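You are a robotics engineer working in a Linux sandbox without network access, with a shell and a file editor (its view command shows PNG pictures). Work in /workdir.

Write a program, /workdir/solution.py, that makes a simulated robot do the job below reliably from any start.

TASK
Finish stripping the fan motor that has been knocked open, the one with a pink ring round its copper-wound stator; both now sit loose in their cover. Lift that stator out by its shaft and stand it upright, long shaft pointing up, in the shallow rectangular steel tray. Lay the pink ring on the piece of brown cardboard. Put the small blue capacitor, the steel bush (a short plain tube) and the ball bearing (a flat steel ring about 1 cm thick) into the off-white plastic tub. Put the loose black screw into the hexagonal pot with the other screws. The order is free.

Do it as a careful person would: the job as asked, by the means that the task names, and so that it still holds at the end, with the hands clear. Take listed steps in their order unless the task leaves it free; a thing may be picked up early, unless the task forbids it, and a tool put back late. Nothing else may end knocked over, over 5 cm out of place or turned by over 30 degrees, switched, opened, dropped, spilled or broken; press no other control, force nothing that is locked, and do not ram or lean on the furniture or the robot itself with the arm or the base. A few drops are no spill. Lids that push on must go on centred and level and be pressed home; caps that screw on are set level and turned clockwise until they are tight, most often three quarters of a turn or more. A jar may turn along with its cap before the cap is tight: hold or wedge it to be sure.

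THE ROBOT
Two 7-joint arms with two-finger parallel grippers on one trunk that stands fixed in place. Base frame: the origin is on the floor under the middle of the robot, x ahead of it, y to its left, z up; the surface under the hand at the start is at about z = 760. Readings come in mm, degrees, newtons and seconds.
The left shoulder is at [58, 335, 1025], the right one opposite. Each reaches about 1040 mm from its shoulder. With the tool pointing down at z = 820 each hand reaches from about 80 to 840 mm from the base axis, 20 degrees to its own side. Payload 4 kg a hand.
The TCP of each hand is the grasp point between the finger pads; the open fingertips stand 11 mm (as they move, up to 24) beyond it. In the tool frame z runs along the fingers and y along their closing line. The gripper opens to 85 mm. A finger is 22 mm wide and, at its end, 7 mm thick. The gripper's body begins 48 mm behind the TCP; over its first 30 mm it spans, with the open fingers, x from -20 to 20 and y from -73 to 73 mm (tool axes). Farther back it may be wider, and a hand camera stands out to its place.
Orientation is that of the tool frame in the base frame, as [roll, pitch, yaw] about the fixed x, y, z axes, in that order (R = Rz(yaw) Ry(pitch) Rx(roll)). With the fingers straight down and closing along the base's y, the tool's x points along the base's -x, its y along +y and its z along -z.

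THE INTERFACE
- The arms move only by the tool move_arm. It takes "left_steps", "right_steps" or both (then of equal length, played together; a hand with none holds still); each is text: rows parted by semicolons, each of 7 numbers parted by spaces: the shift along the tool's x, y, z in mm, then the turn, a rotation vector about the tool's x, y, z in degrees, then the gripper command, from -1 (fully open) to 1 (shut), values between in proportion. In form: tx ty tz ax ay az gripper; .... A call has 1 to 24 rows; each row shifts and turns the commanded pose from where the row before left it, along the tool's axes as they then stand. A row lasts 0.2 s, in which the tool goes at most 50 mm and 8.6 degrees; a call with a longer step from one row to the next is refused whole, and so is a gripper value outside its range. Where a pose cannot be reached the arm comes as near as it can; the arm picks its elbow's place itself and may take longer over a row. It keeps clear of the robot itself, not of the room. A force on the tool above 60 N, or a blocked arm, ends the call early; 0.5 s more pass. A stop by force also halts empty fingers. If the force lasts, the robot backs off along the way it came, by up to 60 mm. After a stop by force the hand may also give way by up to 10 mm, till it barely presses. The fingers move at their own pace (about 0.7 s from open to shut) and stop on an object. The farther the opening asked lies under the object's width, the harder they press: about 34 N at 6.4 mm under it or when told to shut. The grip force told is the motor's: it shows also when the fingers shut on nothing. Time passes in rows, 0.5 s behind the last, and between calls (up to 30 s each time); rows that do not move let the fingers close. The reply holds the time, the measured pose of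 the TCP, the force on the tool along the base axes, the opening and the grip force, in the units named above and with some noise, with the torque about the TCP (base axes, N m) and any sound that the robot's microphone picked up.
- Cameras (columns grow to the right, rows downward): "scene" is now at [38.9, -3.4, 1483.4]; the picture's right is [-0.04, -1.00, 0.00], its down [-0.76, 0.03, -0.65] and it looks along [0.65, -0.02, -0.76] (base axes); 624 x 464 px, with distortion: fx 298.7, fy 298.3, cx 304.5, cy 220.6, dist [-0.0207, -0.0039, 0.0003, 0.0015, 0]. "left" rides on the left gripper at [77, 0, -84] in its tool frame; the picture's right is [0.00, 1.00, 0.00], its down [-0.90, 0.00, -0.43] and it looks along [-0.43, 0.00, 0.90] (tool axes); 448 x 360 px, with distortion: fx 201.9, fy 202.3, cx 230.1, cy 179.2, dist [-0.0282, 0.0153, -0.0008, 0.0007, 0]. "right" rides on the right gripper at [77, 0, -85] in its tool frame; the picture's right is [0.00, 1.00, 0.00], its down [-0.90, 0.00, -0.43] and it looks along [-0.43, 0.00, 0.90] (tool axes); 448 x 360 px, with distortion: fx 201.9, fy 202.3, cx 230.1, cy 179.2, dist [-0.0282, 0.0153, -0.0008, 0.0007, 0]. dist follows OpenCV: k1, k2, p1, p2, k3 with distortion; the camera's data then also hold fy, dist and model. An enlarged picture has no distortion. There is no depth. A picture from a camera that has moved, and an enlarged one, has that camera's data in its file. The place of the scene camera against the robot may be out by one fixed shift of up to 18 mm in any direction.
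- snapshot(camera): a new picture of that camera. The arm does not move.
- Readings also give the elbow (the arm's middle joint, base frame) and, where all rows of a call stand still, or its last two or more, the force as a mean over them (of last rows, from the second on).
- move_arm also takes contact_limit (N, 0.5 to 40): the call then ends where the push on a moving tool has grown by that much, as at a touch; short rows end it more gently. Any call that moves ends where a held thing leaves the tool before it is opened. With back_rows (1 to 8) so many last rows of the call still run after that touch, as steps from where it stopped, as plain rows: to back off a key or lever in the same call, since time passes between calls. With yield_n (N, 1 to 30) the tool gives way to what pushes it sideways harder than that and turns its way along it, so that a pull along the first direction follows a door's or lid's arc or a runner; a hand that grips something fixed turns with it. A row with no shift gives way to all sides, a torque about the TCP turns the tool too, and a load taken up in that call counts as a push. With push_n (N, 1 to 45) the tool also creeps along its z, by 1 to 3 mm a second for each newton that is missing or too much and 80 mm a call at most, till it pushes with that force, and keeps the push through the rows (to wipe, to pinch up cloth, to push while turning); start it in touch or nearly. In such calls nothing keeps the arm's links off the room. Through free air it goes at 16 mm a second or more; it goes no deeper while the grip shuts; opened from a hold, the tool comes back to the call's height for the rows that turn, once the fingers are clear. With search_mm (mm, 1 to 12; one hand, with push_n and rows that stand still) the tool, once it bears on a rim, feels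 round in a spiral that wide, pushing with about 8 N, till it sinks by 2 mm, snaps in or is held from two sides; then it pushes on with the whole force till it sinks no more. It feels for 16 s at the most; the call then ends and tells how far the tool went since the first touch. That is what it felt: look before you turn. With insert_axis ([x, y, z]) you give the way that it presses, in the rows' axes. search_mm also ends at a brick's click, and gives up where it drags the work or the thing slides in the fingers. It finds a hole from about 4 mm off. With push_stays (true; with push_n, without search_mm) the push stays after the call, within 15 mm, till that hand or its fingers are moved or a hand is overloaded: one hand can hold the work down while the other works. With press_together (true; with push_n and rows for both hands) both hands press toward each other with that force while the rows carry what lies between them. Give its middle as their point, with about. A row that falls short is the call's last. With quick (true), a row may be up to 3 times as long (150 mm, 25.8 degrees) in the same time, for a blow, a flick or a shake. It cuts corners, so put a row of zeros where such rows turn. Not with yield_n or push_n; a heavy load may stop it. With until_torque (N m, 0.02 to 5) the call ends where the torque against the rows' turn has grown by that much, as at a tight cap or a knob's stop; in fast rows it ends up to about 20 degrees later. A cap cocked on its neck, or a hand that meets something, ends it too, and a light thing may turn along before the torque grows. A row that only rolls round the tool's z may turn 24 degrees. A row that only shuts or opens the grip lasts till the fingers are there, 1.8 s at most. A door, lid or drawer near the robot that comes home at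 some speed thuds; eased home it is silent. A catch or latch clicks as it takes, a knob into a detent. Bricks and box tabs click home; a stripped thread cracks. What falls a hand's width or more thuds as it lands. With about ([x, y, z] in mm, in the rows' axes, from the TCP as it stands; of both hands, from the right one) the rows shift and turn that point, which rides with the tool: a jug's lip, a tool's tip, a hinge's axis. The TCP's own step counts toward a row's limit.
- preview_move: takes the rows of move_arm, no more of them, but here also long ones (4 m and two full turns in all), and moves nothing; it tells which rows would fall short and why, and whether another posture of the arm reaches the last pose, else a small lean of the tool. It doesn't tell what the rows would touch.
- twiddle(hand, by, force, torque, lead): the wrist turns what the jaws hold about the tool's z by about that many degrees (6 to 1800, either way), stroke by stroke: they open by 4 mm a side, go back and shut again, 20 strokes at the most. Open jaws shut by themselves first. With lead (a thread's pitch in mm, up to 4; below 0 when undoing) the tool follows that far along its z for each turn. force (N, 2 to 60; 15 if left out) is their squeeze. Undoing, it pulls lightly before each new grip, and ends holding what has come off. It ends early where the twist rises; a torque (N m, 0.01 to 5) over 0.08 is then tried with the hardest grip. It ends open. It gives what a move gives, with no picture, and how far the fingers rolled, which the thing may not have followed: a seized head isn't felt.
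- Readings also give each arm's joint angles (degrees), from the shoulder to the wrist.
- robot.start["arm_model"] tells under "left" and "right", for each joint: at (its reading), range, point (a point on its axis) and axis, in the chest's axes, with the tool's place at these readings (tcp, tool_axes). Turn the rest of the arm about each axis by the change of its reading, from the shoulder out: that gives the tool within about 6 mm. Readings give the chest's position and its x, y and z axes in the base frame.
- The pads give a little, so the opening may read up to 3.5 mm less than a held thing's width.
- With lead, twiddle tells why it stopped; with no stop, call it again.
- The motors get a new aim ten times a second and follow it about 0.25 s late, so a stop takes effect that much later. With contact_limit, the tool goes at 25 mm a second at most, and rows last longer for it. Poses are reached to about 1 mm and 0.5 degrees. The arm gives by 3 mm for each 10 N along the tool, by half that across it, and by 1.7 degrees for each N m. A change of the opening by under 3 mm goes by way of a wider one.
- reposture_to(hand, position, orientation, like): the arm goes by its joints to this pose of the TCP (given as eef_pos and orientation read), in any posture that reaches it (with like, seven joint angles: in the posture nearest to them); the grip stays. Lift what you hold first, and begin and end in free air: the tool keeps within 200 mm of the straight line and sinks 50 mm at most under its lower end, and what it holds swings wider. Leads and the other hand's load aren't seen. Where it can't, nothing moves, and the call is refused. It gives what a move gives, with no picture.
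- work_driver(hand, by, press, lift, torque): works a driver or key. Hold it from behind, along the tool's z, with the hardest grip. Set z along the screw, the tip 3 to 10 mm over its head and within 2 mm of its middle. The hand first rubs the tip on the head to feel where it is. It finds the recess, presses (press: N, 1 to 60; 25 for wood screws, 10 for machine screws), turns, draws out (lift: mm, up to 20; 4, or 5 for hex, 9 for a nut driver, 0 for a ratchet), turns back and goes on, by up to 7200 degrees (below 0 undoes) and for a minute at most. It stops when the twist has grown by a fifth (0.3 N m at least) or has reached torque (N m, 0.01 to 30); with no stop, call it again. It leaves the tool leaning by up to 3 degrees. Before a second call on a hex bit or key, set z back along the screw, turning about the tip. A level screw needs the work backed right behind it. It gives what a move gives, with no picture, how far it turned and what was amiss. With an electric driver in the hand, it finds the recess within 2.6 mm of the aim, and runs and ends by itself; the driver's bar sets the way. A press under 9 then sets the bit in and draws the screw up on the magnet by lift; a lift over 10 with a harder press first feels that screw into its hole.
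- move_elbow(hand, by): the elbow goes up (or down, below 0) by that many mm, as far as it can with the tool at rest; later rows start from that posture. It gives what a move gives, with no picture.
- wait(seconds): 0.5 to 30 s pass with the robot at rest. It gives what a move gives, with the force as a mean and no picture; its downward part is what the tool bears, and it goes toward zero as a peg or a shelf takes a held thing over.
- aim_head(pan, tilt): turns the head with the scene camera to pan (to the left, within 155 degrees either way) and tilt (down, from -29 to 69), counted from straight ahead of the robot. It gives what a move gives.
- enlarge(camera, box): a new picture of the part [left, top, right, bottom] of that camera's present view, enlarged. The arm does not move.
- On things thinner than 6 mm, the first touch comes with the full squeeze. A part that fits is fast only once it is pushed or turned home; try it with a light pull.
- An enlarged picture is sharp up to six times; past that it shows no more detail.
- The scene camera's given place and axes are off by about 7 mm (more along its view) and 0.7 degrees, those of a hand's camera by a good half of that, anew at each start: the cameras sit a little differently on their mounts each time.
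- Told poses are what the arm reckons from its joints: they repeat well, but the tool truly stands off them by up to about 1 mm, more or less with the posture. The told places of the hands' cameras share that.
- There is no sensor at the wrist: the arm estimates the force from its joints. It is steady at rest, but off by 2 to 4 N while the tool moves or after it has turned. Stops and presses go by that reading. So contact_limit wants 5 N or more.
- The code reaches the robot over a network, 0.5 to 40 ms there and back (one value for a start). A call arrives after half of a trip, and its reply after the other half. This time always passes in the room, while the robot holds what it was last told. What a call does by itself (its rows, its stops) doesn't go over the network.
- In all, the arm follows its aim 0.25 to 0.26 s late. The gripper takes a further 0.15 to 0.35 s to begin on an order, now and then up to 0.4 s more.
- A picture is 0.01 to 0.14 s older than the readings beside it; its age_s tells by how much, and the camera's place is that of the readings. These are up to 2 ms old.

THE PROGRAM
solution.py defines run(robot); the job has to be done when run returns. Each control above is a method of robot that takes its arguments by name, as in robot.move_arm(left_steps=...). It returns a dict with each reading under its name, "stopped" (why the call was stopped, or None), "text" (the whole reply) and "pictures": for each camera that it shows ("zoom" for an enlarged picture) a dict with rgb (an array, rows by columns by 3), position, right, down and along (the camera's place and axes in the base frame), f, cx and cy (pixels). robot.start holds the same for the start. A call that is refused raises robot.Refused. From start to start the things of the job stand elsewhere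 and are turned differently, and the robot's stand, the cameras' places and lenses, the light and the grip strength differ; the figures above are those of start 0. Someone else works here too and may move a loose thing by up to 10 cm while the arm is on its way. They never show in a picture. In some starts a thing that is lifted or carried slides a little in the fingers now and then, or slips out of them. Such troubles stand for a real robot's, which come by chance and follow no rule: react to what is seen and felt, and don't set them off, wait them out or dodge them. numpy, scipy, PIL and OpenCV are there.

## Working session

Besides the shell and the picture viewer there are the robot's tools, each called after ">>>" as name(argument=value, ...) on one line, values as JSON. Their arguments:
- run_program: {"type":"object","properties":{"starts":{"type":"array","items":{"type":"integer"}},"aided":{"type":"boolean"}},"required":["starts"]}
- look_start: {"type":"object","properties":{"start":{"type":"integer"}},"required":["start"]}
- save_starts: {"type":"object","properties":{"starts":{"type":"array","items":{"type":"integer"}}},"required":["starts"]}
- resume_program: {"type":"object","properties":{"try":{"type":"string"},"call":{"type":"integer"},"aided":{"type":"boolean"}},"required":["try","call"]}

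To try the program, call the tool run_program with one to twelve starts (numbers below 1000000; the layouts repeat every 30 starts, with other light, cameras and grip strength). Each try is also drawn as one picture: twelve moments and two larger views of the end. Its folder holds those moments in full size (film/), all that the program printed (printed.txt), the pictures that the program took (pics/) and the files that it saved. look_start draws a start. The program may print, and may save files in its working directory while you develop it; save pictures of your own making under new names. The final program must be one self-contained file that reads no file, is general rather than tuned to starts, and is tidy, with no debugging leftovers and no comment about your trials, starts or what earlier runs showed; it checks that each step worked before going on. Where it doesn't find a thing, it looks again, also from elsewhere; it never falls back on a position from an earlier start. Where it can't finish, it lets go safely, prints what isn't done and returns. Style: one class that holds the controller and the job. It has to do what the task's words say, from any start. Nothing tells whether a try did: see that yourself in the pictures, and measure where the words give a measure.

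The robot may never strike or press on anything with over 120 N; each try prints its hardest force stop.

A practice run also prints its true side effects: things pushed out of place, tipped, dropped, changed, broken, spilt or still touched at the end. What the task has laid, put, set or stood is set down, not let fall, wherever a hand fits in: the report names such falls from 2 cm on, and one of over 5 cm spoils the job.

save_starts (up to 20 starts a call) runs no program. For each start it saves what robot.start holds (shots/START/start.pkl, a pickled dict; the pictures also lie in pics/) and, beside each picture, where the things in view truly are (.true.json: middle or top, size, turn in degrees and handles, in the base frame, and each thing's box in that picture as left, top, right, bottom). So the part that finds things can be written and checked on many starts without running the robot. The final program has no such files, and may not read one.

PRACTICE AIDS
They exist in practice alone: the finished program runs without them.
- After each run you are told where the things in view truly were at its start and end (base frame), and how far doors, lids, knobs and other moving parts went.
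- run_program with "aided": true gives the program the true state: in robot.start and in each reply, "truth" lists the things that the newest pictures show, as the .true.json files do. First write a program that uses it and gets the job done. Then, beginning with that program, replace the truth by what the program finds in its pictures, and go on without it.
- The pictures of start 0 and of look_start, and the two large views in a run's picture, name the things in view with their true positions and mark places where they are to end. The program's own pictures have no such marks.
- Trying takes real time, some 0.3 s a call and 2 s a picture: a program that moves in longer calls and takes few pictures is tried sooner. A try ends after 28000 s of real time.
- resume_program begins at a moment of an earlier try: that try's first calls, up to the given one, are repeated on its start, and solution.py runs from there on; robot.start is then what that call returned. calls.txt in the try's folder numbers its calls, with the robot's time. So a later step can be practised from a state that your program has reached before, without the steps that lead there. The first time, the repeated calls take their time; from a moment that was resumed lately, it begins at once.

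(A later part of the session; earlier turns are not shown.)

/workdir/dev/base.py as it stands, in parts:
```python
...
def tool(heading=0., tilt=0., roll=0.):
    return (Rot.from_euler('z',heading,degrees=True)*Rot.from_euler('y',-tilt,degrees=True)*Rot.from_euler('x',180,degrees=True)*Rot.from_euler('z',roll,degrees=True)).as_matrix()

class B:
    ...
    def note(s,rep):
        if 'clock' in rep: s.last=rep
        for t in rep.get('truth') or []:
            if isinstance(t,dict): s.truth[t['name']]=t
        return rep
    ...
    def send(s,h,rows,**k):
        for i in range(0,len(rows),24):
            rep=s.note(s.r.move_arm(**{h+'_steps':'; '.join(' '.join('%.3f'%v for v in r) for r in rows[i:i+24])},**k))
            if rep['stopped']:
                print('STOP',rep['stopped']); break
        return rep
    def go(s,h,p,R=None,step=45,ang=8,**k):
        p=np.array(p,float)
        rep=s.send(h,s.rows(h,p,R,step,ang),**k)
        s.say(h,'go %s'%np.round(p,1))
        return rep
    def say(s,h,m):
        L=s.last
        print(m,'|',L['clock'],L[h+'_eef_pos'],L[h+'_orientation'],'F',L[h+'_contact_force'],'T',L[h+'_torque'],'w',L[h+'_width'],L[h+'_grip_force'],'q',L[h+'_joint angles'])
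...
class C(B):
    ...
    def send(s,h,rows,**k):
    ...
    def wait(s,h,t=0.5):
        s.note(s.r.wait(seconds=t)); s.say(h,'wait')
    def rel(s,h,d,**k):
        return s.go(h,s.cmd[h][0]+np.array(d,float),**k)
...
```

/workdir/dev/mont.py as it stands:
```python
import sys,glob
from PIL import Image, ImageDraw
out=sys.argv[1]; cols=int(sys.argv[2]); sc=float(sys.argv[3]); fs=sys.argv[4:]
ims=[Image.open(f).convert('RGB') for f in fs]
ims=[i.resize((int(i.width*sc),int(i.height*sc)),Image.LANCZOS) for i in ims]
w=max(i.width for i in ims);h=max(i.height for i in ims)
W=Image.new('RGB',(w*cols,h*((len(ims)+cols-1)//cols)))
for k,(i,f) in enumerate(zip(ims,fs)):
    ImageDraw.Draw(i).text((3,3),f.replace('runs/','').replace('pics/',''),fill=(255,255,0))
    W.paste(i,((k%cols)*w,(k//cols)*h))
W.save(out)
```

```bash
cd /workdir && grep -v "extra {\"" runs/004_start0/printed.txt | cut -c1-200; python3 dev/mont.py tmp/a.png 4 1 $(ls runs/004_start0/pics/*zoom.png) $(ls runs/004_start0/pics/*left.png | tail -n +2)
```

```text
go [ 420. -330. 1120.] | 2.1 [420.5, -328.6, 1119.4] [180.0, 0.1, 179.9] F [-0.7, -0.2, 0.7] T [0.05, -0.15, 0.0] w 85.3 0.1 q [-35.9, 9.6, -43.2, 85.2, 6.6, 87.7, 172.7]
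roll | 6.2 [420.0, -329.8, 1120.0] [-179.9, -0.2, -0.2] F [-1.9, -1.0, 4.7] T [0.27, -0.6, -0.14] w 85.3 0.0 q [58.6, 10.7, 72.3, 87.9, -10.4, 88.7, 13.4]
go [ 330. -620. 1120.] | 8.9 [331.0, -618.8, 1120.0] [-179.9, 0.0, 0.0] F [-1.7, -0.6, 3.8] T [0.3, -0.58, -0.17] w 85.3 0.1 q [3.0, 19.0, 71.9, 81.8, -18.2, 92.0, 67.3]
go [ 420.  330. 1120.] | 10.2 [419.5, 331.1, 1119.9] [-179.8, 0.0, 179.9] F [0.8, -0.7, -0.6] T [-0.03, 0.0, 0.06] w 85.3 0.1 q [-43.7, 11.3, -53.2, 85.0, 8.8, 88.1, 170.8]
roll | 13.6 [419.8, 329.8, 1120.1] [179.8, -0.3, 0.3] F [-3.9, -2.2, -1.9] T [0.6, -0.35, 0.11] w 85.3 0.0 q [51.1, 8.1, 60.8, 87.9, -7.3, 87.9, 9.4]
go [ 497.7  -68.4 1004.1] | 17.1 [497.4, -68.0, 1004.3] [179.9, -34.8, -34.7] F [-5.3, -3.4, -0.7] T [0.58, -0.23, 0.64] w 85.3 0.2 q [71.5, 22.5, 36.1, 101.3, -20.8, 26.4, 9.0]
grip 50.0 | 18.4 [497.5, -67.9, 1004.3] [179.9, -34.8, -34.7] F [-5.9, -2.6, -1.7] T [0.46, -0.41, 0.62] w 50.5 0.1 q [71.5, 22.5, 36.1, 101.3, -20.8, 26.4, 9.0]
wait | 19.4 [497.5, -68.0, 1004.4] [179.9, -34.8, -34.7] F [-5.2, -2.8, -1.6] T [0.49, -0.34, 0.57] w 50.5 0.2 q [71.5, 22.5, 36.1, 101.3, -20.8, 26.4, 9.0]
go [497.7 -68.4 894.1] | 20.9 [497.6, -68.2, 894.7] [180.0, -34.9, -34.7] F [-5.9, -1.4, -1.4] T [0.37, -0.46, 0.42] w 50.5 0.1 q [58.5, 31.0, 18.6, 109.7, -29.1, 7.0, 17.2]
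grip 0.0 | 22.2 [497.1, -68.4, 894.1] [179.9, -34.8, -34.7] F [-6.2, -2.0, 0.3] T [0.46, -0.33, 0.46] w 15.1 33.7 q [58.4, 31.0, 18.5, 109.7, -29.1, 7.0, 17.2]
wait | 23.2 [497.2, -68.4, 894.1] [179.9, -34.8, -34.7] F [-7.2, -2.2, 0.1] T [0.42, -0.52, 0.52] w 15.1 33.9 q [58.4, 31.0, 18.4, 109.7, -29.1, 7.0, 17.2]
go [497.7 -68.4 924.1] | 24.9 [497.7, -68.3, 924.5] [179.9, -35.0, -35.1] F [-5.3, -2.6, -10.3] T [0.52, -0.42, 0.51] w 15.1 33.5 q [61.7, 28.1, 23.2, 108.2, -27.2, 12.0, 15.7]
wait | 25.9 [497.8, -68.2, 924.4] [179.9, -35.1, -35.1] F [-5.0, -2.2, -10.1] T [0.5, -0.38, 0.49] w 15.1 34.5 q [61.7, 28.1, 23.2, 108.2, -27.2, 11.9, 15.7]
   TRUTH {'name': 'burnt fan stator', 'centre': [501.0, -70.0, 867.0], 'size': [135.0, 135.0, 145.0], 'yaw': -90.0, 'tilt': 1, 'foot_top_z': [792.0, 941.0]}
   TRUTH {'name': 'old fan rotor ring', 'centre': [500.0, -70.0, 792.0], 'size': [162.0, 162.0, 25.0], 'yaw': -90.0, 'tilt': 0, 'foot_top_z': [780.0, 805.0]}
   TRUTH {'name': 'rewound fan bottom cover', 'centre': [500.0, -70.0, 778.0], 'size': [200.0, 200.0, 36.0], 'yaw': -90.0, 'tilt': 0, 'foot_top_z': [760.0, 796.0]}
go [ 497.7  -68.4 1014.1] | 27.7 [498.0, -67.8, 1014.7] [179.9, -35.0, -35.1] F [-6.9, -2.4, -9.9] T [0.35, -0.64, 0.77] w 15.1 33.7 q [72.6, 21.9, 37.8, 100.5, -21.3, 28.0, 10.0]
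wait | 28.7 [497.9, -68.1, 1014.9] [179.9, -35.0, -35.1] F [-8.4, -2.1, -10.0] T [0.42, -0.69, 0.87] w 15.1 33.6 q [72.6, 21.9, 37.7, 100.5, -21.3, 28.0, 9.9]
   TRUTH {'name': 'burnt fan stator', 'centre': [501.0, -70.0, 957.0], 'size': [135.0, 135.0, 145.0], 'yaw': -89.0, 'tilt': 1, 'foot_top_z': [884.0, 1031.0]}
   TRUTH {'name': 'old fan rotor ring', 'centre': [500.0, -70.0, 792.0], 'size': [162.0, 162.0, 25.0], 'yaw': -90.0, 'tilt': 0, 'foot_top_z': [780.0, 805.0]}
   TRUTH {'name': 'rewound fan bottom cover', 'centre': [500.0, -70.0, 778.0], 'size': [200.0, 200.0, 36.0], 'yaw': -90.0, 'tilt': 0, 'foot_top_z': [760.0, 796.0]}
go [ 400. -300. 1000.] | 32.4 [399.9, -299.5, 999.7] [179.9, -70.2, 60.1] F [-0.1, -0.9, 2.6] T [-0.17, -0.11, 0.17] w 85.3 0.1 q [-27.3, 28.4, 28.7, 134.6, -67.1, 90.1, 166.6]
go [ 400. -300.  850.] | 34.9 [400.4, -299.9, 849.8] [11.7, -90.0, -131.9] F [-0.8, -2.6, 1.8] T [-0.13, -0.16, 0.3] w 85.3 0.1 q [-82.1, 84.2, -35.9, 124.9, -49.2, 46.4, 174.6]
go [ 400. -300. 1000.] | 36.2 [399.3, -299.4, 999.6] [-179.9, -69.6, 59.7] F [0.0, -1.5, 0.8] T [0.11, -0.22, 0.23] w 85.3 0.1 q [-90.4, 42.4, -59.7, 132.5, -50.9, 45.2, 139.2]
go [ 330. -620. 1120.] | 39.1 [330.8, -620.4, 1119.8] [-179.8, -0.1, -0.4] F [-1.5, -0.8, 3.7] T [0.21, -0.58, -0.03] w 85.3 0.1 q [-79.5, 15.8, -44.0, 79.0, 10.6, 89.5, 36.1]
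go [ 892.1  315.  1014.1] | 43.5 [890.8, 316.1, 993.1] [180.0, -33.7, 0.2] F [-5.9, -2.1, -9.5] T [0.65, -0.33, 0.44] w 14.9 34.0 q [11.4, 56.7, 35.7, 38.7, -35.7, 57.1, 11.8]
go [892.1 315.  914.1] | 45.0 [888.3, 316.7, 894.2] [-179.4, -34.0, -0.2] F [-6.3, -2.7, -9.3] T [0.61, -0.77, 0.53] w 14.9 33.5 q [13.5, 60.1, 33.9, 51.1, -40.0, 42.8, 18.5]
wait | 46.0 [888.3, 316.1, 894.5] [-179.5, -33.8, -0.1] F [-5.8, -2.9, -8.0] T [0.72, -0.34, 0.57] w 14.9 33.7 q [13.5, 60.1, 33.9, 50.9, -40.0, 43.1, 18.4]
   TRUTH {'name': 'burnt fan stator', 'centre': [889.0, 317.0, 837.0], 'size': [135.0, 135.0, 145.0], 'yaw': -51.0, 'tilt': 2, 'foot_top_z': [762.0, 911.0]}
STOP stopped in row 14 (left hand): the force on the tool changed by as much as was asked; the commanded pose now lies on the row's line, as far along as the tool got
go [892.1 315.  884.1] | 49.3 [891.2, 315.8, 894.2] [179.8, -35.2, 0.2] F [1.5, 1.8, -7.5] T [-0.25, -0.04, -0.3] w 14.9 33.4 q [13.1, 59.7, 32.6, 52.2, -40.5, 40.7, 19.4]
wait | 50.3 [891.3, 315.9, 894.2] [179.8, -35.1, 0.2] F [1.0, 1.4, -8.7] T [-0.2, -0.08, -0.26] w 14.9 34.1 q [13.1, 59.8, 32.6, 52.1, -40.4, 40.8, 19.4]
   TRUTH {'name': 'burnt fan stator', 'centre': [894.0, 316.0, 836.0], 'size': [135.0, 135.0, 145.0], 'yaw': -50.0, 'tilt': 0, 'foot_top_z': [763.0, 909.0]}
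grip 50.0 | 51.6 [891.7, 315.5, 894.8] [179.8, -35.2, 0.2] F [0.8, -0.8, -1.3] T [-0.04, -0.08, 0.09] w 50.5 0.1 q [13.1, 59.8, 32.6, 51.9, -40.4, 40.9, 19.2]
wait | 52.6 [891.6, 315.5, 894.3] [179.8, -35.1, 0.2] F [0.0, -1.8, -1.1] T [0.09, -0.08, 0.11] w 50.5 0.0 q [13.1, 59.9, 32.6, 51.9, -40.4, 40.9, 19.2]
   TRUTH {'name': 'burnt fan stator', 'centre': [894.0, 317.0, 836.0], 'size': [135.0, 135.0, 145.0], 'yaw': -50.0, 'tilt': 0, 'foot_top_z': [764.0, 909.0]}
go [845.3 315.8 959.7] | 54.1 [845.6, 315.1, 959.8] [179.8, -35.2, 0.2] F [1.0, -0.1, -1.5] T [0.04, -0.13, -0.06] w 50.5 0.1 q [15.9, 49.5, 33.2, 61.8, -37.8, 41.6, 20.6]
   TRUTH {'name': 'burnt fan stator', 'centre': [894.0, 317.0, 836.0], 'size': [135.0, 135.0, 145.0], 'yaw': -50.0, 'tilt': 0, 'foot_top_z': [764.0, 909.0]}
go [ 480.  -50. 1000.] | 57.2 [480.6, -50.2, 999.9] [-179.8, -24.8, -35.2] F [0.6, 0.0, -0.3] T [-0.04, 0.09, -0.15] w 50.5 0.1 q [68.1, 23.4, 34.2, 94.9, -16.9, 41.4, 6.4]
```

View /workdir/tmp/a.png

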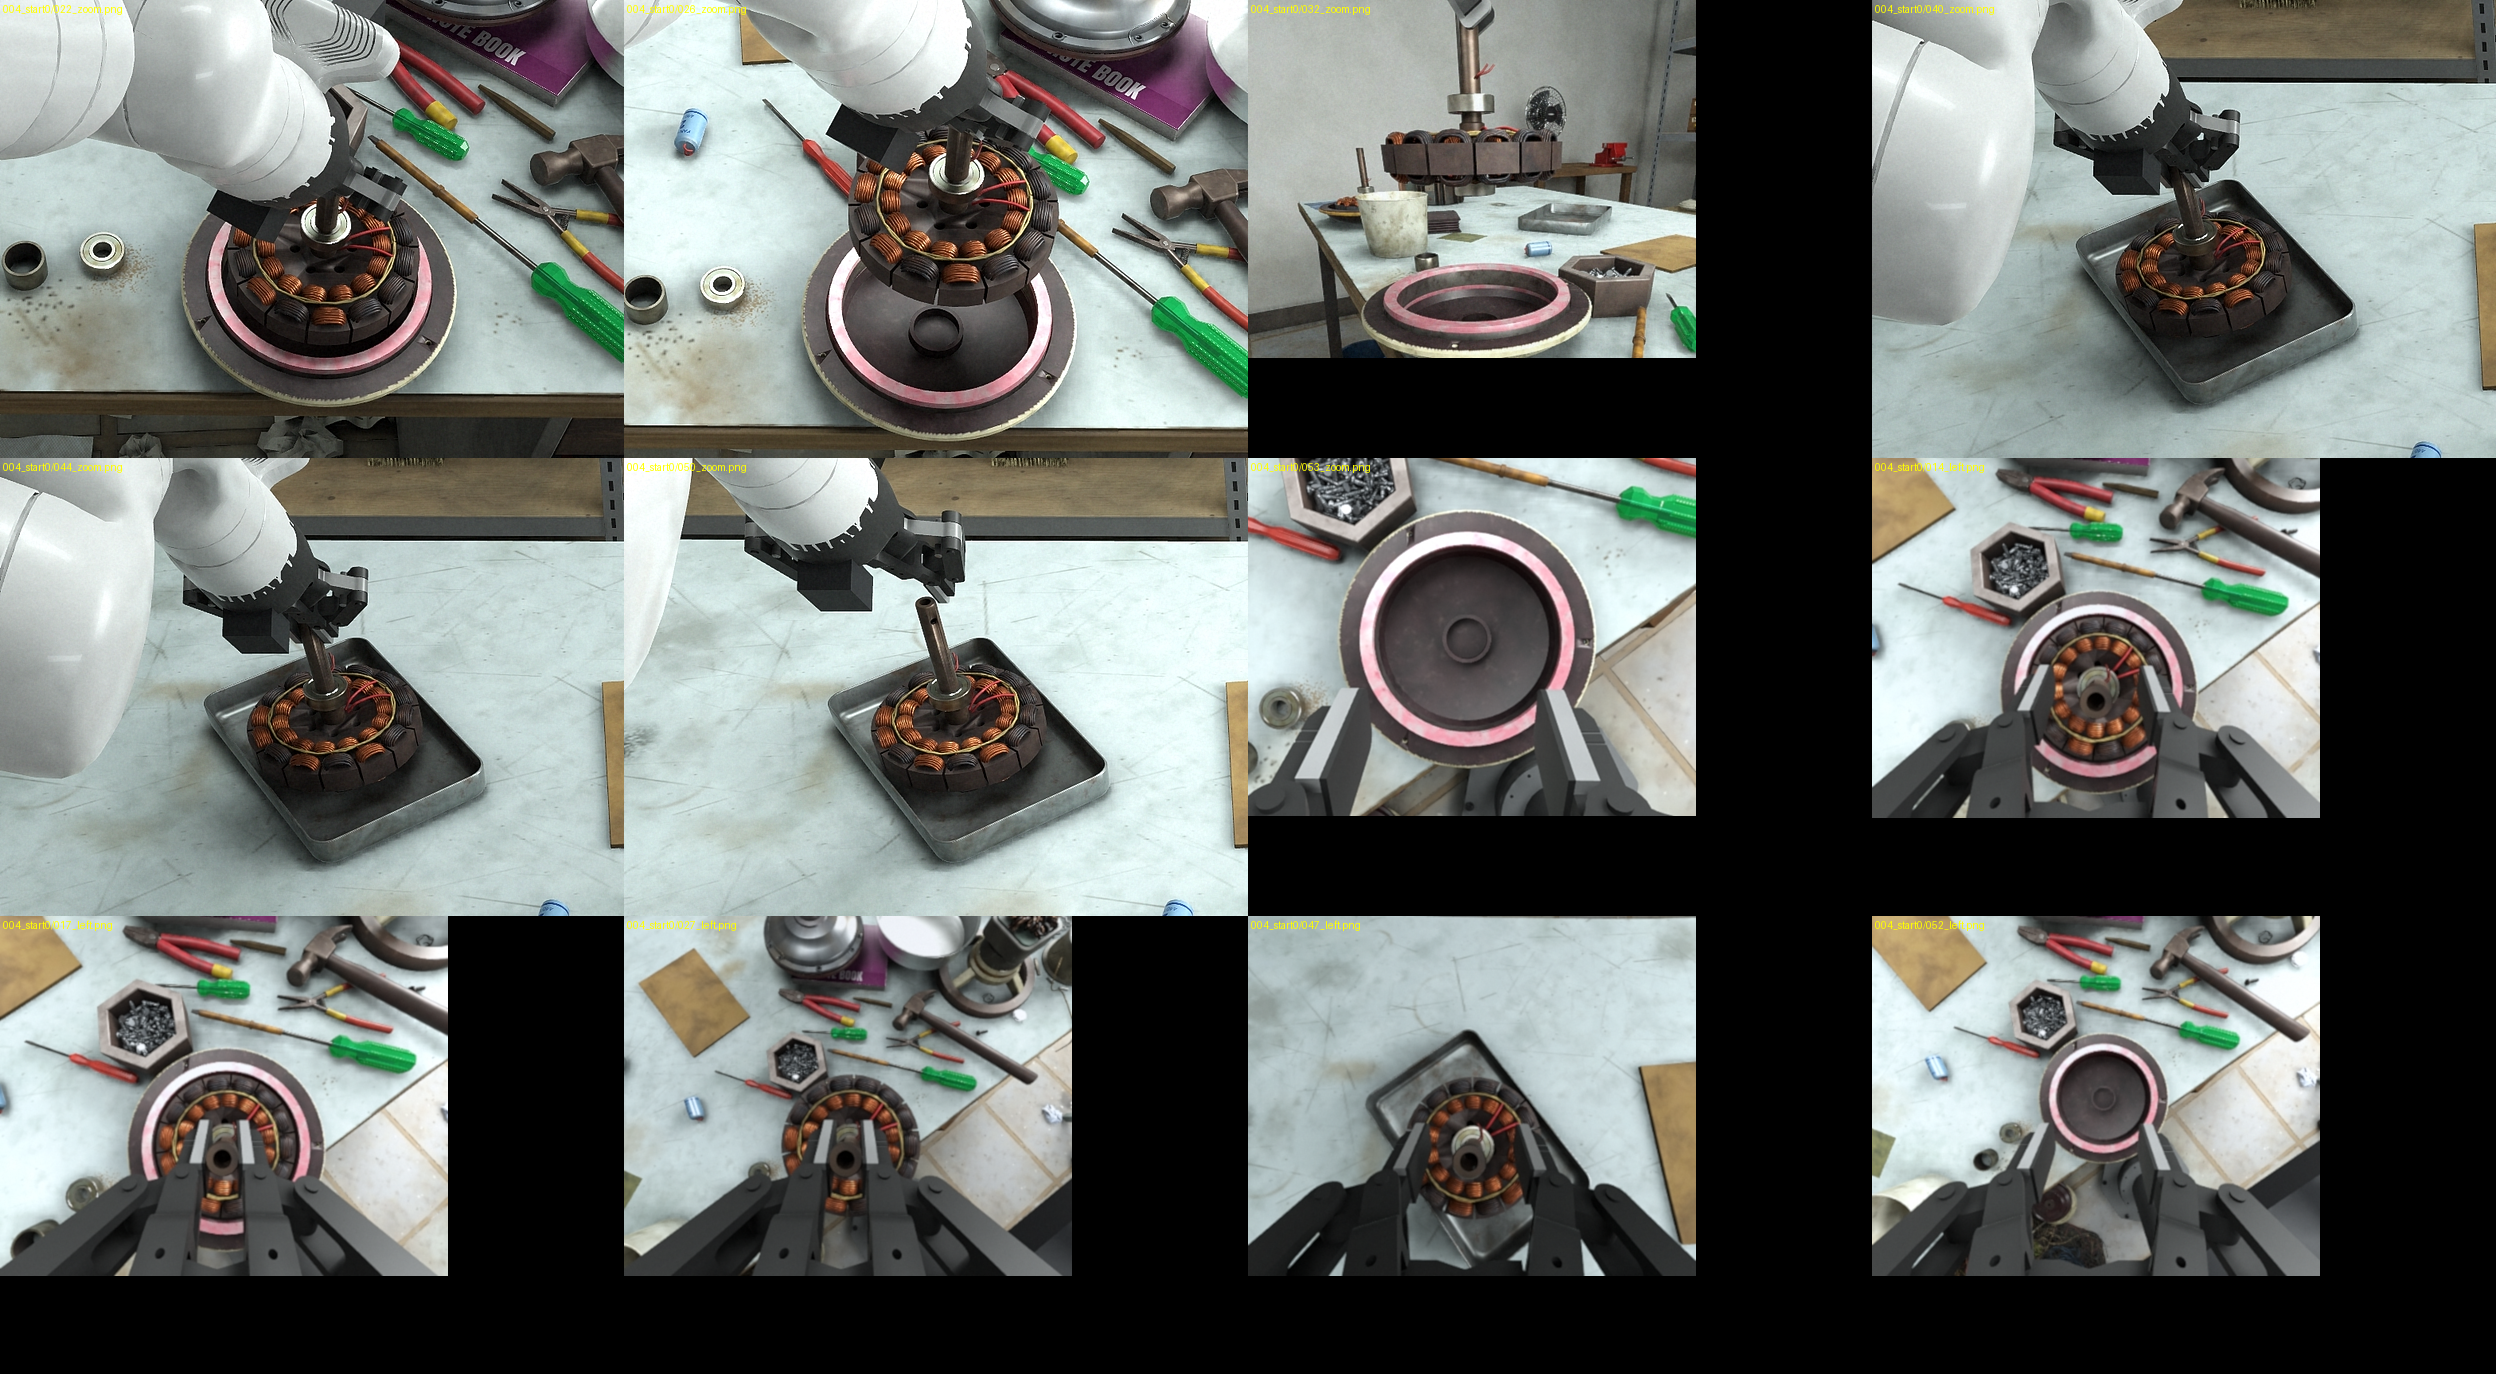

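```bash
cd /workdir && sed -n 20,40p runs/004_start0/calls.txt; cat dev/base.py > solution.py; cat >> solution.py <<'E'

def run(robot):
    b=C(robot); T=b.truth; L='left'; b.g[L]=1
    b.say(L,'start')
    R=tool(0,35); g=np.array([895,315,890])-5*R[:,2]
    b.go(L,g+[0,0,120],R,step=30); print(b.last['text'])
    b.wait(L,3); b.wait(L,3)
    b.send(L,[[0]*6+[1]]*5); b.say(L,'still')
    b.rel(L,[0,0,-10],step=2); b.rel(L,[0,0,10],step=2)
    b.rel(L,[0,0,-4],step=2,contact_limit=6); b.wait(L)
    b.rel(L,[0,0,-40],step=20); b.rel(L,[0,0,40],step=20)
    b.rel(L,[-300,0,0],step=20); b.rel(L,[300,0,0],step=20); b.wait(L)
    b.rel(L,[-300,0,0],step=45); b.rel(L,[300,0,0],step=45); b.wait(L)
E
```

```text
20 28.7 s wait
21 28.7 s snapshot
22 28.7 s enlarge
23 28.7 s snapshot
24 32.4 s move_arm
25 34.9 s move_arm
26 34.9 s snapshot
27 34.9 s enlarge
28 36.2 s move_arm
29 39.1 s move_arm
30 43.5 s move_arm
31 45.0 s move_arm
32 46.0 s wait
33 46.0 s snapshot
34 46.0 s enlarge
35 49.3 s move_arm
36 50.3 s wait
37 50.3 s snapshot
38 50.3 s enlarge
39 51.6 s move_arm
40 52.6 s wait
```

>>> resume_program(try="004_start0", call=29)

```text
start 0: the program ran to its end; ended at 70 s after 16 calls; force stops 0; side effects: parts tray was pushed out of place; wallet was pushed out of place; slot liner was pushed out of place; burnt stator is still touched; picture: runs/005_start0/film.png
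truly, at the start (base frame, mm): burnt fan stator middle [500.0, -70.0, 837.0], turned -90.0 degrees; parts tray top [895.0, 315.0, 764.0], turned -143.0 degrees; old fan rotor ring middle [500.0, -70.0, 792.0], turned -90.0 degrees; cardboard piece middle [894.0, 37.0, 762.0], turned 5.0 degrees; old capacitor middle [698.0, 130.0, 770.0], turned 171.0 degrees; plastic tub middle [520.0, 270.0, 803.0], turned -90.0 degrees; steel bush middle [526.0, 150.0, 770.0], turned -7.0 degrees; ball bearing middle [540.0, 92.0, 765.0], turned -176.0 degrees; thick cover screw middle [519.0, -388.0, 765.0], turned -110.0 degrees; hexagonal pot middle [657.0, -65.0, 780.0], turned -84.0 degrees; rewound fan bottom cover middle [500.0, -70.0, 778.0], turned -90.0 degrees; long screwdriver middle [552.0, -212.0, 773.0], turned 41.0 degrees; long-nose pliers handle middle [543.0, -282.0, 764.0], turned to 24.0 degrees (shut 0.0, open 24.0); claw hammer middle [526.0, -337.0, 784.0], turned -162.0 degrees; long-nose pliers middle [579.0, -288.0, 764.0], turned 68.0 degrees; short screwdriver middle [675.0, -152.0, 770.0], turned 52.0 degrees
truly, at the end (base frame, mm): burnt fan stator middle [877.0, 320.0, 837.0], turned -46.0 degrees; parts tray top [838.0, 309.0, 764.0], turned -153.0 degrees; old fan rotor ring middle [500.0, -70.0, 792.0], turned -90.0 degrees; cardboard piece middle [894.0, 37.0, 762.0], turned 5.0 degrees; old capacitor middle [698.0, 130.0, 770.0], turned 171.0 degrees; plastic tub middle [478.0, 254.0, 803.0], turned -71.0 degrees; steel bush middle [526.0, 150.0, 770.0], turned -7.0 degrees; ball bearing middle [540.0, 92.0, 765.0], turned -176.0 degrees; thick cover screw middle [519.0, -388.0, 765.0], turned -110.0 degrees; hexagonal pot middle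 [657.0, -65.0, 780.0], turned -84.0 degrees; parts tray middle [838.0, 309.0, 772.0], turned -153.0 degrees; bunch of burnt copper wire middle [596.0, -491.0, 879.0], turned 180.0 degrees; steel pin middle [472.0, -611.0, 762.0], turned 60.0 degrees; winding wire middle [469.0, -558.0, 761.0]; winding wire spool middle [536.0, -641.0, 787.0], turned -90.0 degrees; bunch of burnt copper wire middle [596.0, -453.0, 879.0], turned 90.0 degrees
truly, parts that move: long-nose pliers handle turns from 0 (shut) to 24 (open) degrees: 24 at the start, 24 to 24 on the way, 24 at the end; winder crank turns from 0 (shut) to 360 (open) degrees: 0 at the start, 0 to 0 on the way, 0 at the end; combination pliers handle turns from 0 (shut) to 32 (open) degrees: 0 at the start, 0 to 0 on the way, 0 at the end
.0, -190.0], 'stops so far': 1}
go [ 892.1  315.  1010.1] | 53.6 [881.2, 317.2, 899.1] [-176.1, -28.0, -2.0] F [0.7, 1.2, -3.5] T [0.39, 0.15, -0.03] w 14.9 33.3 q [12.6, 62.6, 35.0, 40.9, -32.8, 54.5, 11.4]
wait | 54.6 [881.3, 317.1, 899.0] [-176.0, -27.9, -2.0] F [2.4, 0.7, -2.1] T [0.42, 0.15, -0.12] w 14.9 34.0 q [12.6, 62.7, 35.0, 40.8, -32.8, 54.6, 11.3]
STOP stopped in row 2 (left hand): the arm was blocked; the commanded pose is now the measured one
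   extra {"left joints allow a turn about the tool's z of": [180.0, -200.0], 'stops so far': 2}
go [892.1 315.  970.1] | 56.0 [883.8, 313.9, 894.0] [-174.0, -30.3, -3.7] F [2.0, 4.0, -1.8] T [0.33, 0.14, -0.29] w 14.9 33.8 q [15.0, 62.0, 36.7, 45.7, -34.2, 48.9, 13.6]
STOP stopped in row 2 (left hand): the arm was blocked; the commanded pose is now the measured one
   extra {"left joints allow a turn about the tool's z of": [180.0, -190.0], 'stops so far': 3}
go [883.8 313.9 934. ] | 57.4 [878.8, 314.8, 895.7] [-174.6, -28.2, -3.4] F [2.3, 1.0, -7.6] T [-0.16, -0.02, -0.01] w 14.3 34.3 q [14.0, 62.3, 36.0, 42.9, -32.9, 52.9, 12.4]
   extra {"left joints allow a turn about the tool's z of": [240.0, -240.0], 'stops so far': 3}
go [578.8 314.8 895.7] | 60.9 [582.2, 311.4, 905.1] [-175.9, -29.0, -2.9] F [6.2, 1.3, 6.3] T [-1.14, -0.33, -0.55] w 14.9 34.1 q [27.0, 24.7, 29.5, 116.4, -32.7, 14.6, 28.8]
   extra {"left joints allow a turn about the tool's z of": [180.0, -190.0], 'stops so far': 3}
go [878.8 314.8 895.7] | 64.4 [877.1, 316.2, 892.6] [-174.7, -28.0, -3.0] F [-0.2, 3.5, -7.1] T [-0.63, -0.02, -0.22] w 14.3 33.7 q [14.0, 62.4, 36.1, 43.3, -33.0, 52.7, 12.2]
wait | 65.4 [878.3, 315.0, 892.9] [-174.5, -27.9, -3.1] F [0.2, 1.9, -8.1] T [-0.36, 0.07, -0.15] w 14.3 34.0 q [14.0, 62.6, 36.2, 42.8, -32.9, 53.1, 12.0]
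   extra {"left joints allow a turn about the tool's z of": [240.0, -240.0], 'stops so far': 3}
go [578.8 314.8 895.7] | 67.4 [577.8, 313.3, 897.2] [-174.8, -27.9, -3.0] F [2.4, 2.2, -10.0] T [-0.87, 0.37, -0.33] w 14.3 33.2 q [29.2, 25.8, 32.0, 116.7, -32.9, 14.9, 28.5]
   extra {"left joints allow a turn about the tool's z of": [180.0, -190.0], 'stops so far': 3}
go [878.8 314.8 895.7] | 69.4 [877.5, 316.7, 893.4] [-174.6, -27.8, -2.9] F [-0.5, 3.1, -7.5] T [-0.25, -0.01, -0.33] w 14.3 34.1 q [13.9, 62.5, 36.2, 42.9, -32.9, 53.2, 12.0]
wait | 70.4 [878.0, 315.2, 893.4] [-174.3, -27.9, -3.2] F [1.9, 3.4, -9.8] T [-0.13, 0.12, -0.13] w 14.3 33.9 q [14.1, 62.5, 36.3, 42.9, -32.8, 53.0, 12.0]
```

```bash
cd /workdir && grep -v "extra {\"" $(ls -d runs/* | tail -1)/printed.txt | cut -c1-200
```

```text
start | 39.1 [498.0, -68.1, 1015.0] [179.9, -35.1, -35.1] F [-6.0, -4.3, -12.4] T [0.67, -0.59, 0.78] w 15.1 33.9 q [72.6, 21.8, 37.7, 100.6, -21.3, 27.9, 9.9]
go [ 892.1  315.  1014.1] | 43.5 [890.0, 317.2, 997.2] [-179.7, -34.1, 0.2] F [-5.7, -2.1, -9.4] T [0.64, -0.31, 0.44] w 14.9 33.5 q [11.8, 56.1, 36.1, 39.6, -35.6, 56.5, 11.8]
clock: 43.5
left_eef_pos: [890.0, 317.2, 997.2]
left_orientation: [-179.7, -34.1, 0.2]
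left_contact_force: [-5.7, -2.1, -9.4]
left_torque: [0.64, -0.31, 0.44]
left_width: 14.9
left_grip_force: 33.5
left_joint angles: [11.8, 56.1, 36.1, 39.6, -35.6, 56.5, 11.8]
left_elbow: [404.9, 265.0, 1255.9]
right_eef_pos: [330.2, -619.8, 1119.5]
right_orientation: [180.0, 0.0, -0.2]
right_contact_force: [-1.5, -1.4, 3.6]
right_torque: [0.38, -0.65, 0.0]
right_width: 85.3
right_grip_force: 0.1
right_joint angles: [-79.5, 15.6, -44.0, 79.2, 10.7, 89.4, 36.2]
right_elbow: [73.0, -439.0, 1431.0]
left joints allow a turn about the tool's z of: [180.0, -190.0]
chest position: [0.3, 0.3, 1024.7]
chest axes: [[1.0, 0.0, -0.0003], [0.0, 1.0, -0.0001], [0.0003, 0.0001, 1.0]]
head pan, tilt: [0.0, 50.0]
wait | 44.7 [882.1, 317.9, 900.0] [-176.9, -28.0, -1.6] F [-6.5, -0.3, -8.4] T [0.41, -0.75, 0.29] w 14.9 33.6 q [12.0, 62.7, 34.8, 40.2, -33.5, 55.0, 11.6]
wait | 48.2 [881.7, 317.7, 899.9] [-176.8, -28.0, -1.6] F [-5.2, -3.0, -8.2] T [0.62, -0.66, 0.5] w 14.9 33.7 q [12.2, 62.6, 34.8, 40.5, -33.4, 54.8, 11.6]
still | 49.7 [881.7, 317.7, 899.9] [-176.8, -28.0, -1.6] F [-5.1, -2.4, -8.2] T [0.57, -0.66, 0.46] w 14.9 33.7 q [12.2, 62.6, 34.8, 40.5, -33.4, 54.8, 11.6]
go [ 892.1  315.  1004.1] | 51.2 [882.2, 316.2, 898.7] [-176.1, -28.2, -2.1] F [-2.3, -5.3, 0.9] T [1.09, -0.45, 0.63] w 14.9 34.1 q [12.6, 62.6, 35.0, 41.0, -33.0, 54.1, 11.6]
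go [ 892.1  315.  1014.1] | 52.7 [881.1, 318.1, 899.5] [-176.6, -27.9, -1.7] F [-5.5, -5.1, -7.2] T [0.98, -0.59, 0.41] w 14.9 33.5 q [12.2, 62.6, 34.7, 40.7, -33.1, 54.7, 11.6]
go [ 892.1  315.  1010.1] | 53.6 [881.2, 317.2, 899.1] [-176.1, -28.0, -2.0] F [0.7, 1.2, -3.5] T [0.39, 0.15, -0.03] w 14.9 33.3 q [12.6, 62.6, 35.0, 40.9, -32.8, 54.5, 11.4]
wait | 54.6 [881.3, 317.1, 899.0] [-176.0, -27.9, -2.0] F [2.4, 0.7, -2.1] T [0.42, 0.15, -0.12] w 14.9 34.0 q [12.6, 62.7, 35.0, 40.8, -32.8, 54.6, 11.3]
STOP stopped in row 2 (left hand): the arm was blocked; the commanded pose is now the measured one
go [892.1 315.  970.1] | 56.0 [883.8, 313.9, 894.0] [-174.0, -30.3, -3.7] F [2.0, 4.0, -1.8] T [0.33, 0.14, -0.29] w 14.9 33.8 q [15.0, 62.0, 36.7, 45.7, -34.2, 48.9, 13.6]
STOP stopped in row 2 (left hand): the arm was blocked; the commanded pose is now the measured one
go [883.8 313.9 934. ] | 57.4 [878.8, 314.8, 895.7] [-174.6, -28.2, -3.4] F [2.3, 1.0, -7.6] T [-0.16, -0.02, -0.01] w 14.3 34.3 q [14.0, 62.3, 36.0, 42.9, -32.9, 52.9, 12.4]
go [578.8 314.8 895.7] | 60.9 [582.2, 311.4, 905.1] [-175.9, -29.0, -2.9] F [6.2, 1.3, 6.3] T [-1.14, -0.33, -0.55] w 14.9 34.1 q [27.0, 24.7, 29.5, 116.4, -32.7, 14.6, 28.8]
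go [878.8 314.8 895.7] | 64.4 [877.1, 316.2, 892.6] [-174.7, -28.0, -3.0] F [-0.2, 3.5, -7.1] T [-0.63, -0.02, -0.22] w 14.3 33.7 q [14.0, 62.4, 36.1, 43.3, -33.0, 52.7, 12.2]
wait | 65.4 [878.3, 315.0, 892.9] [-174.5, -27.9, -3.1] F [0.2, 1.9, -8.1] T [-0.36, 0.07, -0.15] w 14.3 34.0 q [14.0, 62.6, 36.2, 42.8, -32.9, 53.1, 12.0]
go [578.8 314.8 895.7] | 67.4 [577.8, 313.3, 897.2] [-174.8, -27.9, -3.0] F [2.4, 2.2, -10.0] T [-0.87, 0.37, -0.33] w 14.3 33.2 q [29.2, 25.8, 32.0, 116.7, -32.9, 14.9, 28.5]
go [878.8 314.8 895.7] | 69.4 [877.5, 316.7, 893.4] [-174.6, -27.8, -2.9] F [-0.5, 3.1, -7.5] T [-0.25, -0.01, -0.33] w 14.3 34.1 q [13.9, 62.5, 36.2, 42.9, -32.9, 53.2, 12.0]
wait | 70.4 [878.0, 315.2, 893.4] [-174.3, -27.9, -3.2] F [1.9, 3.4, -9.8] T [-0.13, 0.12, -0.13] w 14.3 33.9 q [14.1, 62.5, 36.3, 42.9, -32.8, 53.0, 12.0]
```

```bash
cd /workdir && cat > dev/kin.py <<'E'
import numpy as np, pickle
from scipy.spatial.transform import Rotation as Rot
def rot(axis,deg):
    a=np.radians(deg); K=np.array([[0,-axis[2],axis[1]],[axis[2],0,-axis[0]],[-axis[1],axis[0],0]])
    return np.eye(3)+np.sin(a)*K+(1-np.cos(a))*K@K
class Arm:
    def __init__(s,start,h):
        m=start['arm_model'][h]; o=np.array(start['chest position'])
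        s.at=np.array(m['at']); s.rng=np.array(m['range']); s.P=np.array(m['point'])+o; s.A=np.array(m['axis']); s.A/=np.linalg.norm(s.A,axis=1)[:,None]
        s.tcp=np.array(m['tcp'])+o; s.R=np.array(m['tool_axes']).T
    def fk(s,q):
        R=np.eye(3);t=np.zeros(3);P=[];A=[]
        for i in range(7):
            p=R@s.P[i]+t;a=R@s.A[i];P.append(p);A.append(a)
            Q=rot(a,q[i]-s.at[i]);R=Q@R;t=Q@(t-p)+p
        return R@s.tcp+t,R@s.R,np.array(P),np.array(A)
    def torque(s,q,load=0,off=None):
        p,R,P,A=s.fk(q); S,E,W=P[1],P[3],P[5]
        pts=[(1.164,S+(E-S)*.237),(1.164,S+(E-S)*.78),(.93,E+(W-E)*.24),(.678,E+(W-E)*.866),(.678,W+(p-W)*.147),(.5,W+(p-W)*.44),(1.0,W+(p-W)*.69),(load,p if off is None else off)]
        out=[]
        for j,first in ((1,0),(2,2),(3,2),(4,4),(5,4)):
            out.append(sum(np.cross((c-P[j])/1000,[0,0,-9.81*m])@A[j] for m,c in pts[first:]))
        return np.array(out)
    def ik(s,p,R,q,fix=None):
        q=np.array(q,float)
        for it in range(40):
            pc,Rc,P,A=s.fk(q)
            e=np.r_[(p-pc)/300,Rot.from_matrix(R@Rc.T).as_rotvec()]
            if np.abs(e).max()<1e-4: return (q+180)%360-180
            J=np.r_[np.cross(A,pc-P).T/300,A.T]
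            if fix is not None: J[:,fix]=0
            d=np.degrees(J.T@np.linalg.solve(J@J.T+1e-4*np.eye(6),e))
            q+=d*min(1,20/np.abs(d).max())
        return None
E
cat > dev/t1.py <<'E'
import sys; sys.path.insert(0,'dev')
from kin import *; from base import tool
st=pickle.load(open('shots/0/start.pkl','rb')); a=Arm(st,'left')
for q,l in (([11.8, 56.1, 36.1, 39.6, -35.6, 56.5, 11.8],1),([12.2, 62.6, 34.8, 40.5, -33.4, 54.8, 11.6],1),([13.1, 59.7, 32.6, 52.2, -40.5, 40.7, 19.4],1),([30.4, 64.0, 36.0, 37.3, -34.5, 56.7, 6.3],0),([72.6, 21.8, 37.7, 100.6, -21.3, 27.9, 9.9],1)):
    print(a.fk(q)[0].round(1),a.torque(q,l).round(1))
# simple geometric model
S=np.array([58,333,1025.])
def tq(p,R,sw,load,c=None):
    W=p-309.5*R[:,2]; d=np.linalg.norm(W-S); u=(W-S)/d
    if d>725: return None
    x=(420.8**2-314.4**2+d*d)/(2*d); r=np.sqrt(420.8**2-x*x)
    up=np.array([0,0,1.])-u*u[2]; up/=np.linalg.norm(up); lf=np.cross(up,u)
    E=S+u*x+r*(np.cos(np.radians(sw))*up+np.sin(np.radians(sw))*lf)
    pts=[(1.164,S+(E-S)*.237),(1.164,S+(E-S)*.78),(.93,E+(W-E)*.24),(.678,E+(W-E)*.866),(.678,W+(p-W)*.147),(.5,W+(p-W)*.44),(1.0,W+(p-W)*.69),(load,p if c is None else c)]
    hd=(E-S)[:2]/np.linalg.norm((E-S)[:2])
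    return sum(m*(c-S)[:2]@hd for m,c in pts)*9.81e-3,E[2],W[2]
for D in (780,840,880,920):
    for tilt in (35,50,60,70,80):
      for emin in (1000,1100):
        best=[]
        for hd in range(-60,61,5):
            for sw in range(0,130,5):
                r=tq(np.array([58+D,333,890.]),tool(hd,tilt),sw,1)
                if r and r[1]>emin: best.append((round(r[0],1),hd,sw,int(r[1]),int(r[2])))
        print(D,tilt,emin,min(best) if best else None, end=' | ')
      r=tq(np.array([58+D,333,890.]),tool(0,tilt),0,1); print(r and round(r[0],1))
E
python3 dev/t1.py
```

```text
[889.4 317.5 997.9] [35.4 -4.1 13.7  0.6  3.4]
[881.9 317.1 900.4] [36.1 -4.4 13.   0.2  2.9]
[891.1 316.1 894.9] [35.5 -4.8 13.5  0.8  3.3]
[840.1  51.9 900.7] [28.5 -3.   9.   0.1  1.4]
[ 497.   -67.8 1014.6] [20.3 -3.4 14.   0.3  3.4]
780 35 1000 (np.float64(31.4), -15, 65, 1176, 1143) | 780 35 1100 (np.float64(31.4), -15, 65, 1176, 1143) | 33.4
780 50 1000 (np.float64(28.6), -15, 80, 1105, 1088) | 780 50 1100 (np.float64(28.6), -15, 80, 1105, 1088) | 32.0
780 60 1000 (np.float64(27.3), -20, 85, 1059, 1044) | 780 60 1100 (np.float64(27.4), -20, 75, 1101, 1044) | 31.6
780 70 1000 (np.float64(26.3), -20, 90, 1006, 995) | 780 70 1100 (np.float64(27.1), -20, 65, 1114, 995) | 31.5
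780 80 1000 (np.float64(26.0), -20, 80, 1016, 943) | 780 80 1100 (np.float64(27.3), -15, 60, 1101, 943) | 31.7
840 35 1000 (np.float64(35.4), -10, 65, 1153, 1143) | 840 35 1100 (np.float64(35.4), -10, 65, 1153, 1143) | 36.5
840 50 1000 (np.float64(32.4), -15, 75, 1114, 1088) | 840 50 1100 (np.float64(32.4), -15, 75, 1114, 1088) | 35.0
840 60 1000 (np.float64(30.9), -15, 80, 1075, 1044) | 840 60 1100 (np.float64(31.1), -15, 70, 1111, 1044) | 34.4
840 70 1000 (np.float64(29.8), -15, 90, 1006, 995) | 840 70 1100 (np.float64(30.5), -15, 65, 1104, 995) | 34.2
840 80 1000 (np.float64(29.5), -20, 80, 1013, 943) | 840 80 1100 (np.float64(30.9), -20, 55, 1104, 943) | 34.3
880 35 1000 (np.float64(38.2), -5, 65, 1130, 1143) | 880 35 1100 (np.float64(38.2), -5, 65, 1130, 1143) | 38.6
880 50 1000 (np.float64(35.0), -10, 80, 1092, 1088) | 880 50 1100 (np.float64(35.1), -15, 75, 1104, 1088) | 36.9
880 60 1000 (np.float64(33.5), -15, 80, 1069, 1044) | 880 60 1100 (np.float64(33.7), -15, 70, 1101, 1044) | 36.3
880 70 1000 (np.float64(32.3), -15, 90, 1007, 995) | 880 70 1100 (np.float64(33.2), -15, 60, 1110, 995) | 36.0
880 80 1000 (np.float64(31.9), -15, 80, 1011, 943) | 880 80 1100 (np.float64(33.4), -5, 55, 1100, 943) | 36.0
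920 35 1000 None | 920 35 1100 None | None
920 50 1000 (np.float64(37.8), -10, 80, 1083, 1088) | 920 50 1100 (np.float64(37.9), -10, 65, 1114, 1088) | 38.9
920 60 1000 (np.float64(36.2), -10, 75, 1078, 1044) | 920 60 1100 (np.float64(36.4), -10, 65, 1105, 1044) | 38.2
920 70 1000 (np.float64(35.0), -15, 90, 1007, 995) | 920 70 1100 (np.float64(35.8), -10, 55, 1111, 995) | 37.8
920 80 1000 (np.float64(34.5), -10, 80, 1008, 943) | 920 80 1100 (np.float64(36.0), -10, 45, 1108, 943) | 37.8
```

```bash
cd /workdir && cat dev/base.py dev/kin.py > solution.py; cat >> solution.py <<'E'

def run(robot):
    b=C(robot); T=b.truth; L='left'; b.g[L]=1
    st=pickle.load(open('/workdir/shots/0/start.pkl','rb')) if 'arm_model' not in robot.start else robot.start
    b.say=lambda *a:None
    def probe(h,p,R,load,n=22):
        a=Arm(st,h)
        b.go(h,p,R,step=30)
        for i in range(n):
            b.rel(h,[8,0,0],step=4); z0=b.last[h+'_eef_pos'][2]-b.cmd[h][0][2]
            if z0>-5: b.wait(h,1)
            z=b.last[h+'_eef_pos'][2]-b.cmd[h][0][2]
            q=b.last[h+'_joint angles']
            print('P',h,b.last['clock'],b.cmd[h][0].round(),round(z0,1),round(z,1),a.torque(q,load).round(1),q,b.last[h+'_contact_force'],b.last['stopped'])
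            if z<-5: break
        b.rel(h,[-100,0,0],step=30)
    probe(L,[780,315,1030],tool(0,35),1)
    a=Arm(st,L)
    r=b.note(robot.move_elbow(hand=L,by=-150)); print('P',r['text'])
    probe(L,b.cmd[L][0]+[50,0,0],tool(0,35),1)
    b.rel(L,[-150,0,0])
    b.go('right',[600,-335,1080],tool(0,45))
    probe('right',[940,-335,1080],tool(0,85),0,n=19)
E
```

```text
(no output)
```

>>> resume_program(try="004_start0", call=29)

```text
start 0: the program ran to its end; ended at 217 s after 134 calls; force stops 0; side effects: parts tray was pushed out of place; slot liner was pushed out of place; burnt stator is still touched; picture: runs/006_start0/film.png
truly, at the start (base frame, mm): burnt fan stator middle [500.0, -70.0, 837.0], turned -90.0 degrees; parts tray top [895.0, 315.0, 764.0], turned -143.0 degrees; old fan rotor ring middle [500.0, -70.0, 792.0], turned -90.0 degrees; cardboard piece middle [894.0, 37.0, 762.0], turned 5.0 degrees; old capacitor middle [698.0, 130.0, 770.0], turned 171.0 degrees; plastic tub middle [520.0, 270.0, 803.0], turned -90.0 degrees; steel bush middle [526.0, 150.0, 770.0], turned -7.0 degrees; ball bearing middle [540.0, 92.0, 765.0], turned -176.0 degrees; thick cover screw middle [519.0, -388.0, 765.0], turned -110.0 degrees; hexagonal pot middle [657.0, -65.0, 780.0], turned -84.0 degrees; rewound fan bottom cover middle [500.0, -70.0, 778.0], turned -90.0 degrees; long screwdriver middle [552.0, -212.0, 773.0], turned 41.0 degrees; long-nose pliers handle middle [543.0, -282.0, 764.0], turned to 24.0 degrees (shut 0.0, open 24.0); claw hammer middle [526.0, -337.0, 784.0], turned -162.0 degrees; long-nose pliers middle [579.0, -288.0, 764.0], turned 68.0 degrees; short screwdriver middle [675.0, -152.0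, 770.0], turned 52.0 degrees
truly, at the end (base frame, mm): burnt fan stator middle [752.0, 318.0, 838.0], turned -46.0 degrees; old fan rotor ring middle [500.0, -70.0, 792.0], turned -90.0 degrees; cardboard piece middle [894.0, 37.0, 762.0], turned 5.0 degrees; old capacitor middle [698.0, 130.0, 770.0], turned 171.0 degrees; plastic tub middle [520.0, 270.0, 803.0], turned -90.0 degrees; steel bush middle [526.0, 150.0, 770.0], turned -7.0 degrees; ball bearing middle [540.0, 92.0, 765.0], turned -176.0 degrees; thick cover screw middle [519.0, -388.0, 765.0], turned -110.0 degrees; hexagonal pot middle [657.0, -65.0, 780.0], turned -84.0 degrees; parts tray middle [753.0, 304.0, 772.0], turned -145.0 degrees; leather wallet middle [622.0, 412.0, 774.0], turned -104.0 degrees; slot insulating paper middle [583.0, 323.0, 761.0], its own corners [[585.0, 371.0, 760.0], [535.0, 314.0, 760.0], [581.0, 275.0, 760.0], [630.0, 331.0, 760.0]], 100% lying open; grey fan top cover middle [842.0, -222.0, 833.0], turned -50.0 degrees; grey fan stator middle [842.0, -222.0, 853.0], turned -50.0 degrees; rewound fan stator middle [540.0, 570.0, 837.0], turned -90.0 degrees; grey fan bottom cover middle [842.0, -222.0, 794.0], turned -50.0 degrees
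truly, parts that move: long-nose pliers handle turns from 0 (shut) to 24 (open) degrees: 24 at the start, 24 to 24 on the way, 24 at the end; combination pliers handle turns from 0 (shut) to 32 (open) degrees: 0 at the start, 0 to 0 on the way, 0 at the end
0, 25.7, 57.8, 13.8, -22.3, -34.3] [-0.8, -1.5, 2.9] None
   extra {"right joints allow a turn about the tool's z of": [350.0, -350.0], 'stops so far': 2}
P right 192.1 [1020. -335. 1080.] -2.6 -1.9 [29.  -2.9 10.7  0.6  2.5] [9.5, 61.1, 25.1, 55.1, 14.3, -20.8, -34.6] [-0.3, -2.1, 1.3] None
   extra {"right joints allow a turn about the tool's z of": [350.0, -350.0], 'stops so far': 2}
P right 194.7 [1028. -335. 1080.] -2.3 -1.9 [29.4 -2.7 10.8  0.6  2.5] [8.7, 62.3, 24.3, 52.2, 15.1, -19.2, -35.1] [-1.2, -1.2, 2.2] None
   extra {"right joints allow a turn about the tool's z of": [350.0, -350.0], 'stops so far': 2}
P right 197.1 [1036. -335. 1080.] -2.1 -1.8 [29.7 -2.5 10.9  0.5  2.5] [7.9, 63.3, 23.4, 49.2, 16.1, -17.5, -35.6] [-1.1, -1.2, 3.1] None
   extra {"right joints allow a turn about the tool's z of": [350.0, -350.0], 'stops so far': 2}
P right 199.5 [1044. -335. 1080.] -2.8 -2.3 [30.1 -2.2 11.1  0.5  2.5] [7.0, 64.7, 22.3, 45.9, 17.2, -15.6, -36.1] [-1.5, -1.2, 2.8] None
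   extra {"right joints allow a turn about the tool's z of": [350.0, -350.0], 'stops so far': 2}
P right 201.9 [1052. -335. 1080.] -3.1 -2.6 [30.4 -2.  11.2  0.4  2.4] [6.2, 65.9, 21.0, 42.6, 18.5, -13.8, -36.6] [-2.0, -0.7, 1.8] None
   extra {"right joints allow a turn about the tool's z of": [350.0, -350.0], 'stops so far': 2}
P right 204.3 [1060. -335. 1080.] -2.8 -2.5 [30.8 -1.6 11.4  0.4  2.4] [5.1, 67.4, 19.2, 38.9, 20.4, -11.6, -37.1] [-1.6, -2.0, 2.4] None
   extra {"right joints allow a turn about the tool's z of": [350.0, -350.0], 'stops so far': 2}
P right 206.7 [1068. -335. 1080.] -1.8 -2.5 [31.1 -1.2 11.6  0.3  2.4] [3.9, 69.1, 16.5, 34.4, 23.0, -9.0, -37.6] [-2.2, -1.1, 3.0] None
   extra {"right joints allow a turn about the tool's z of": [350.0, -350.0], 'stops so far': 2}
P right 209.1 [1076. -335. 1080.] -2.9 -2.4 [31.5 -0.7 11.9  0.2  2.4] [2.5, 70.8, 12.6, 29.9, 26.5, -6.3, -37.9] [-0.8, -1.2, 2.2] None
   extra {"right joints allow a turn about the tool's z of": [350.0, -350.0], 'stops so far': 2}
P right 211.5 [1084. -335. 1080.] -3.1 -2.8 [31.8 -0.  12.1  0.1  2.4] [0.8, 73.2, 5.9, 24.3, 31.8, -2.8, -37.0] [-1.9, -0.9, 2.0] None
   extra {"right joints allow a turn about the tool's z of": [250.0, -240.0], 'stops so far': 2}
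P right 214.0 [1092. -335. 1080.] -3.3 -3.0 [32.2  0.9 12.1 -0.1  2.6] [-1.4, 76.9, -9.2, 16.5, 39.1, 2.2, -30.0] [-0.7, -1.4, 1.7] None
   extra {"right joints allow a turn about the tool's z of": [350.0, -350.0], 'stops so far': 2}
```

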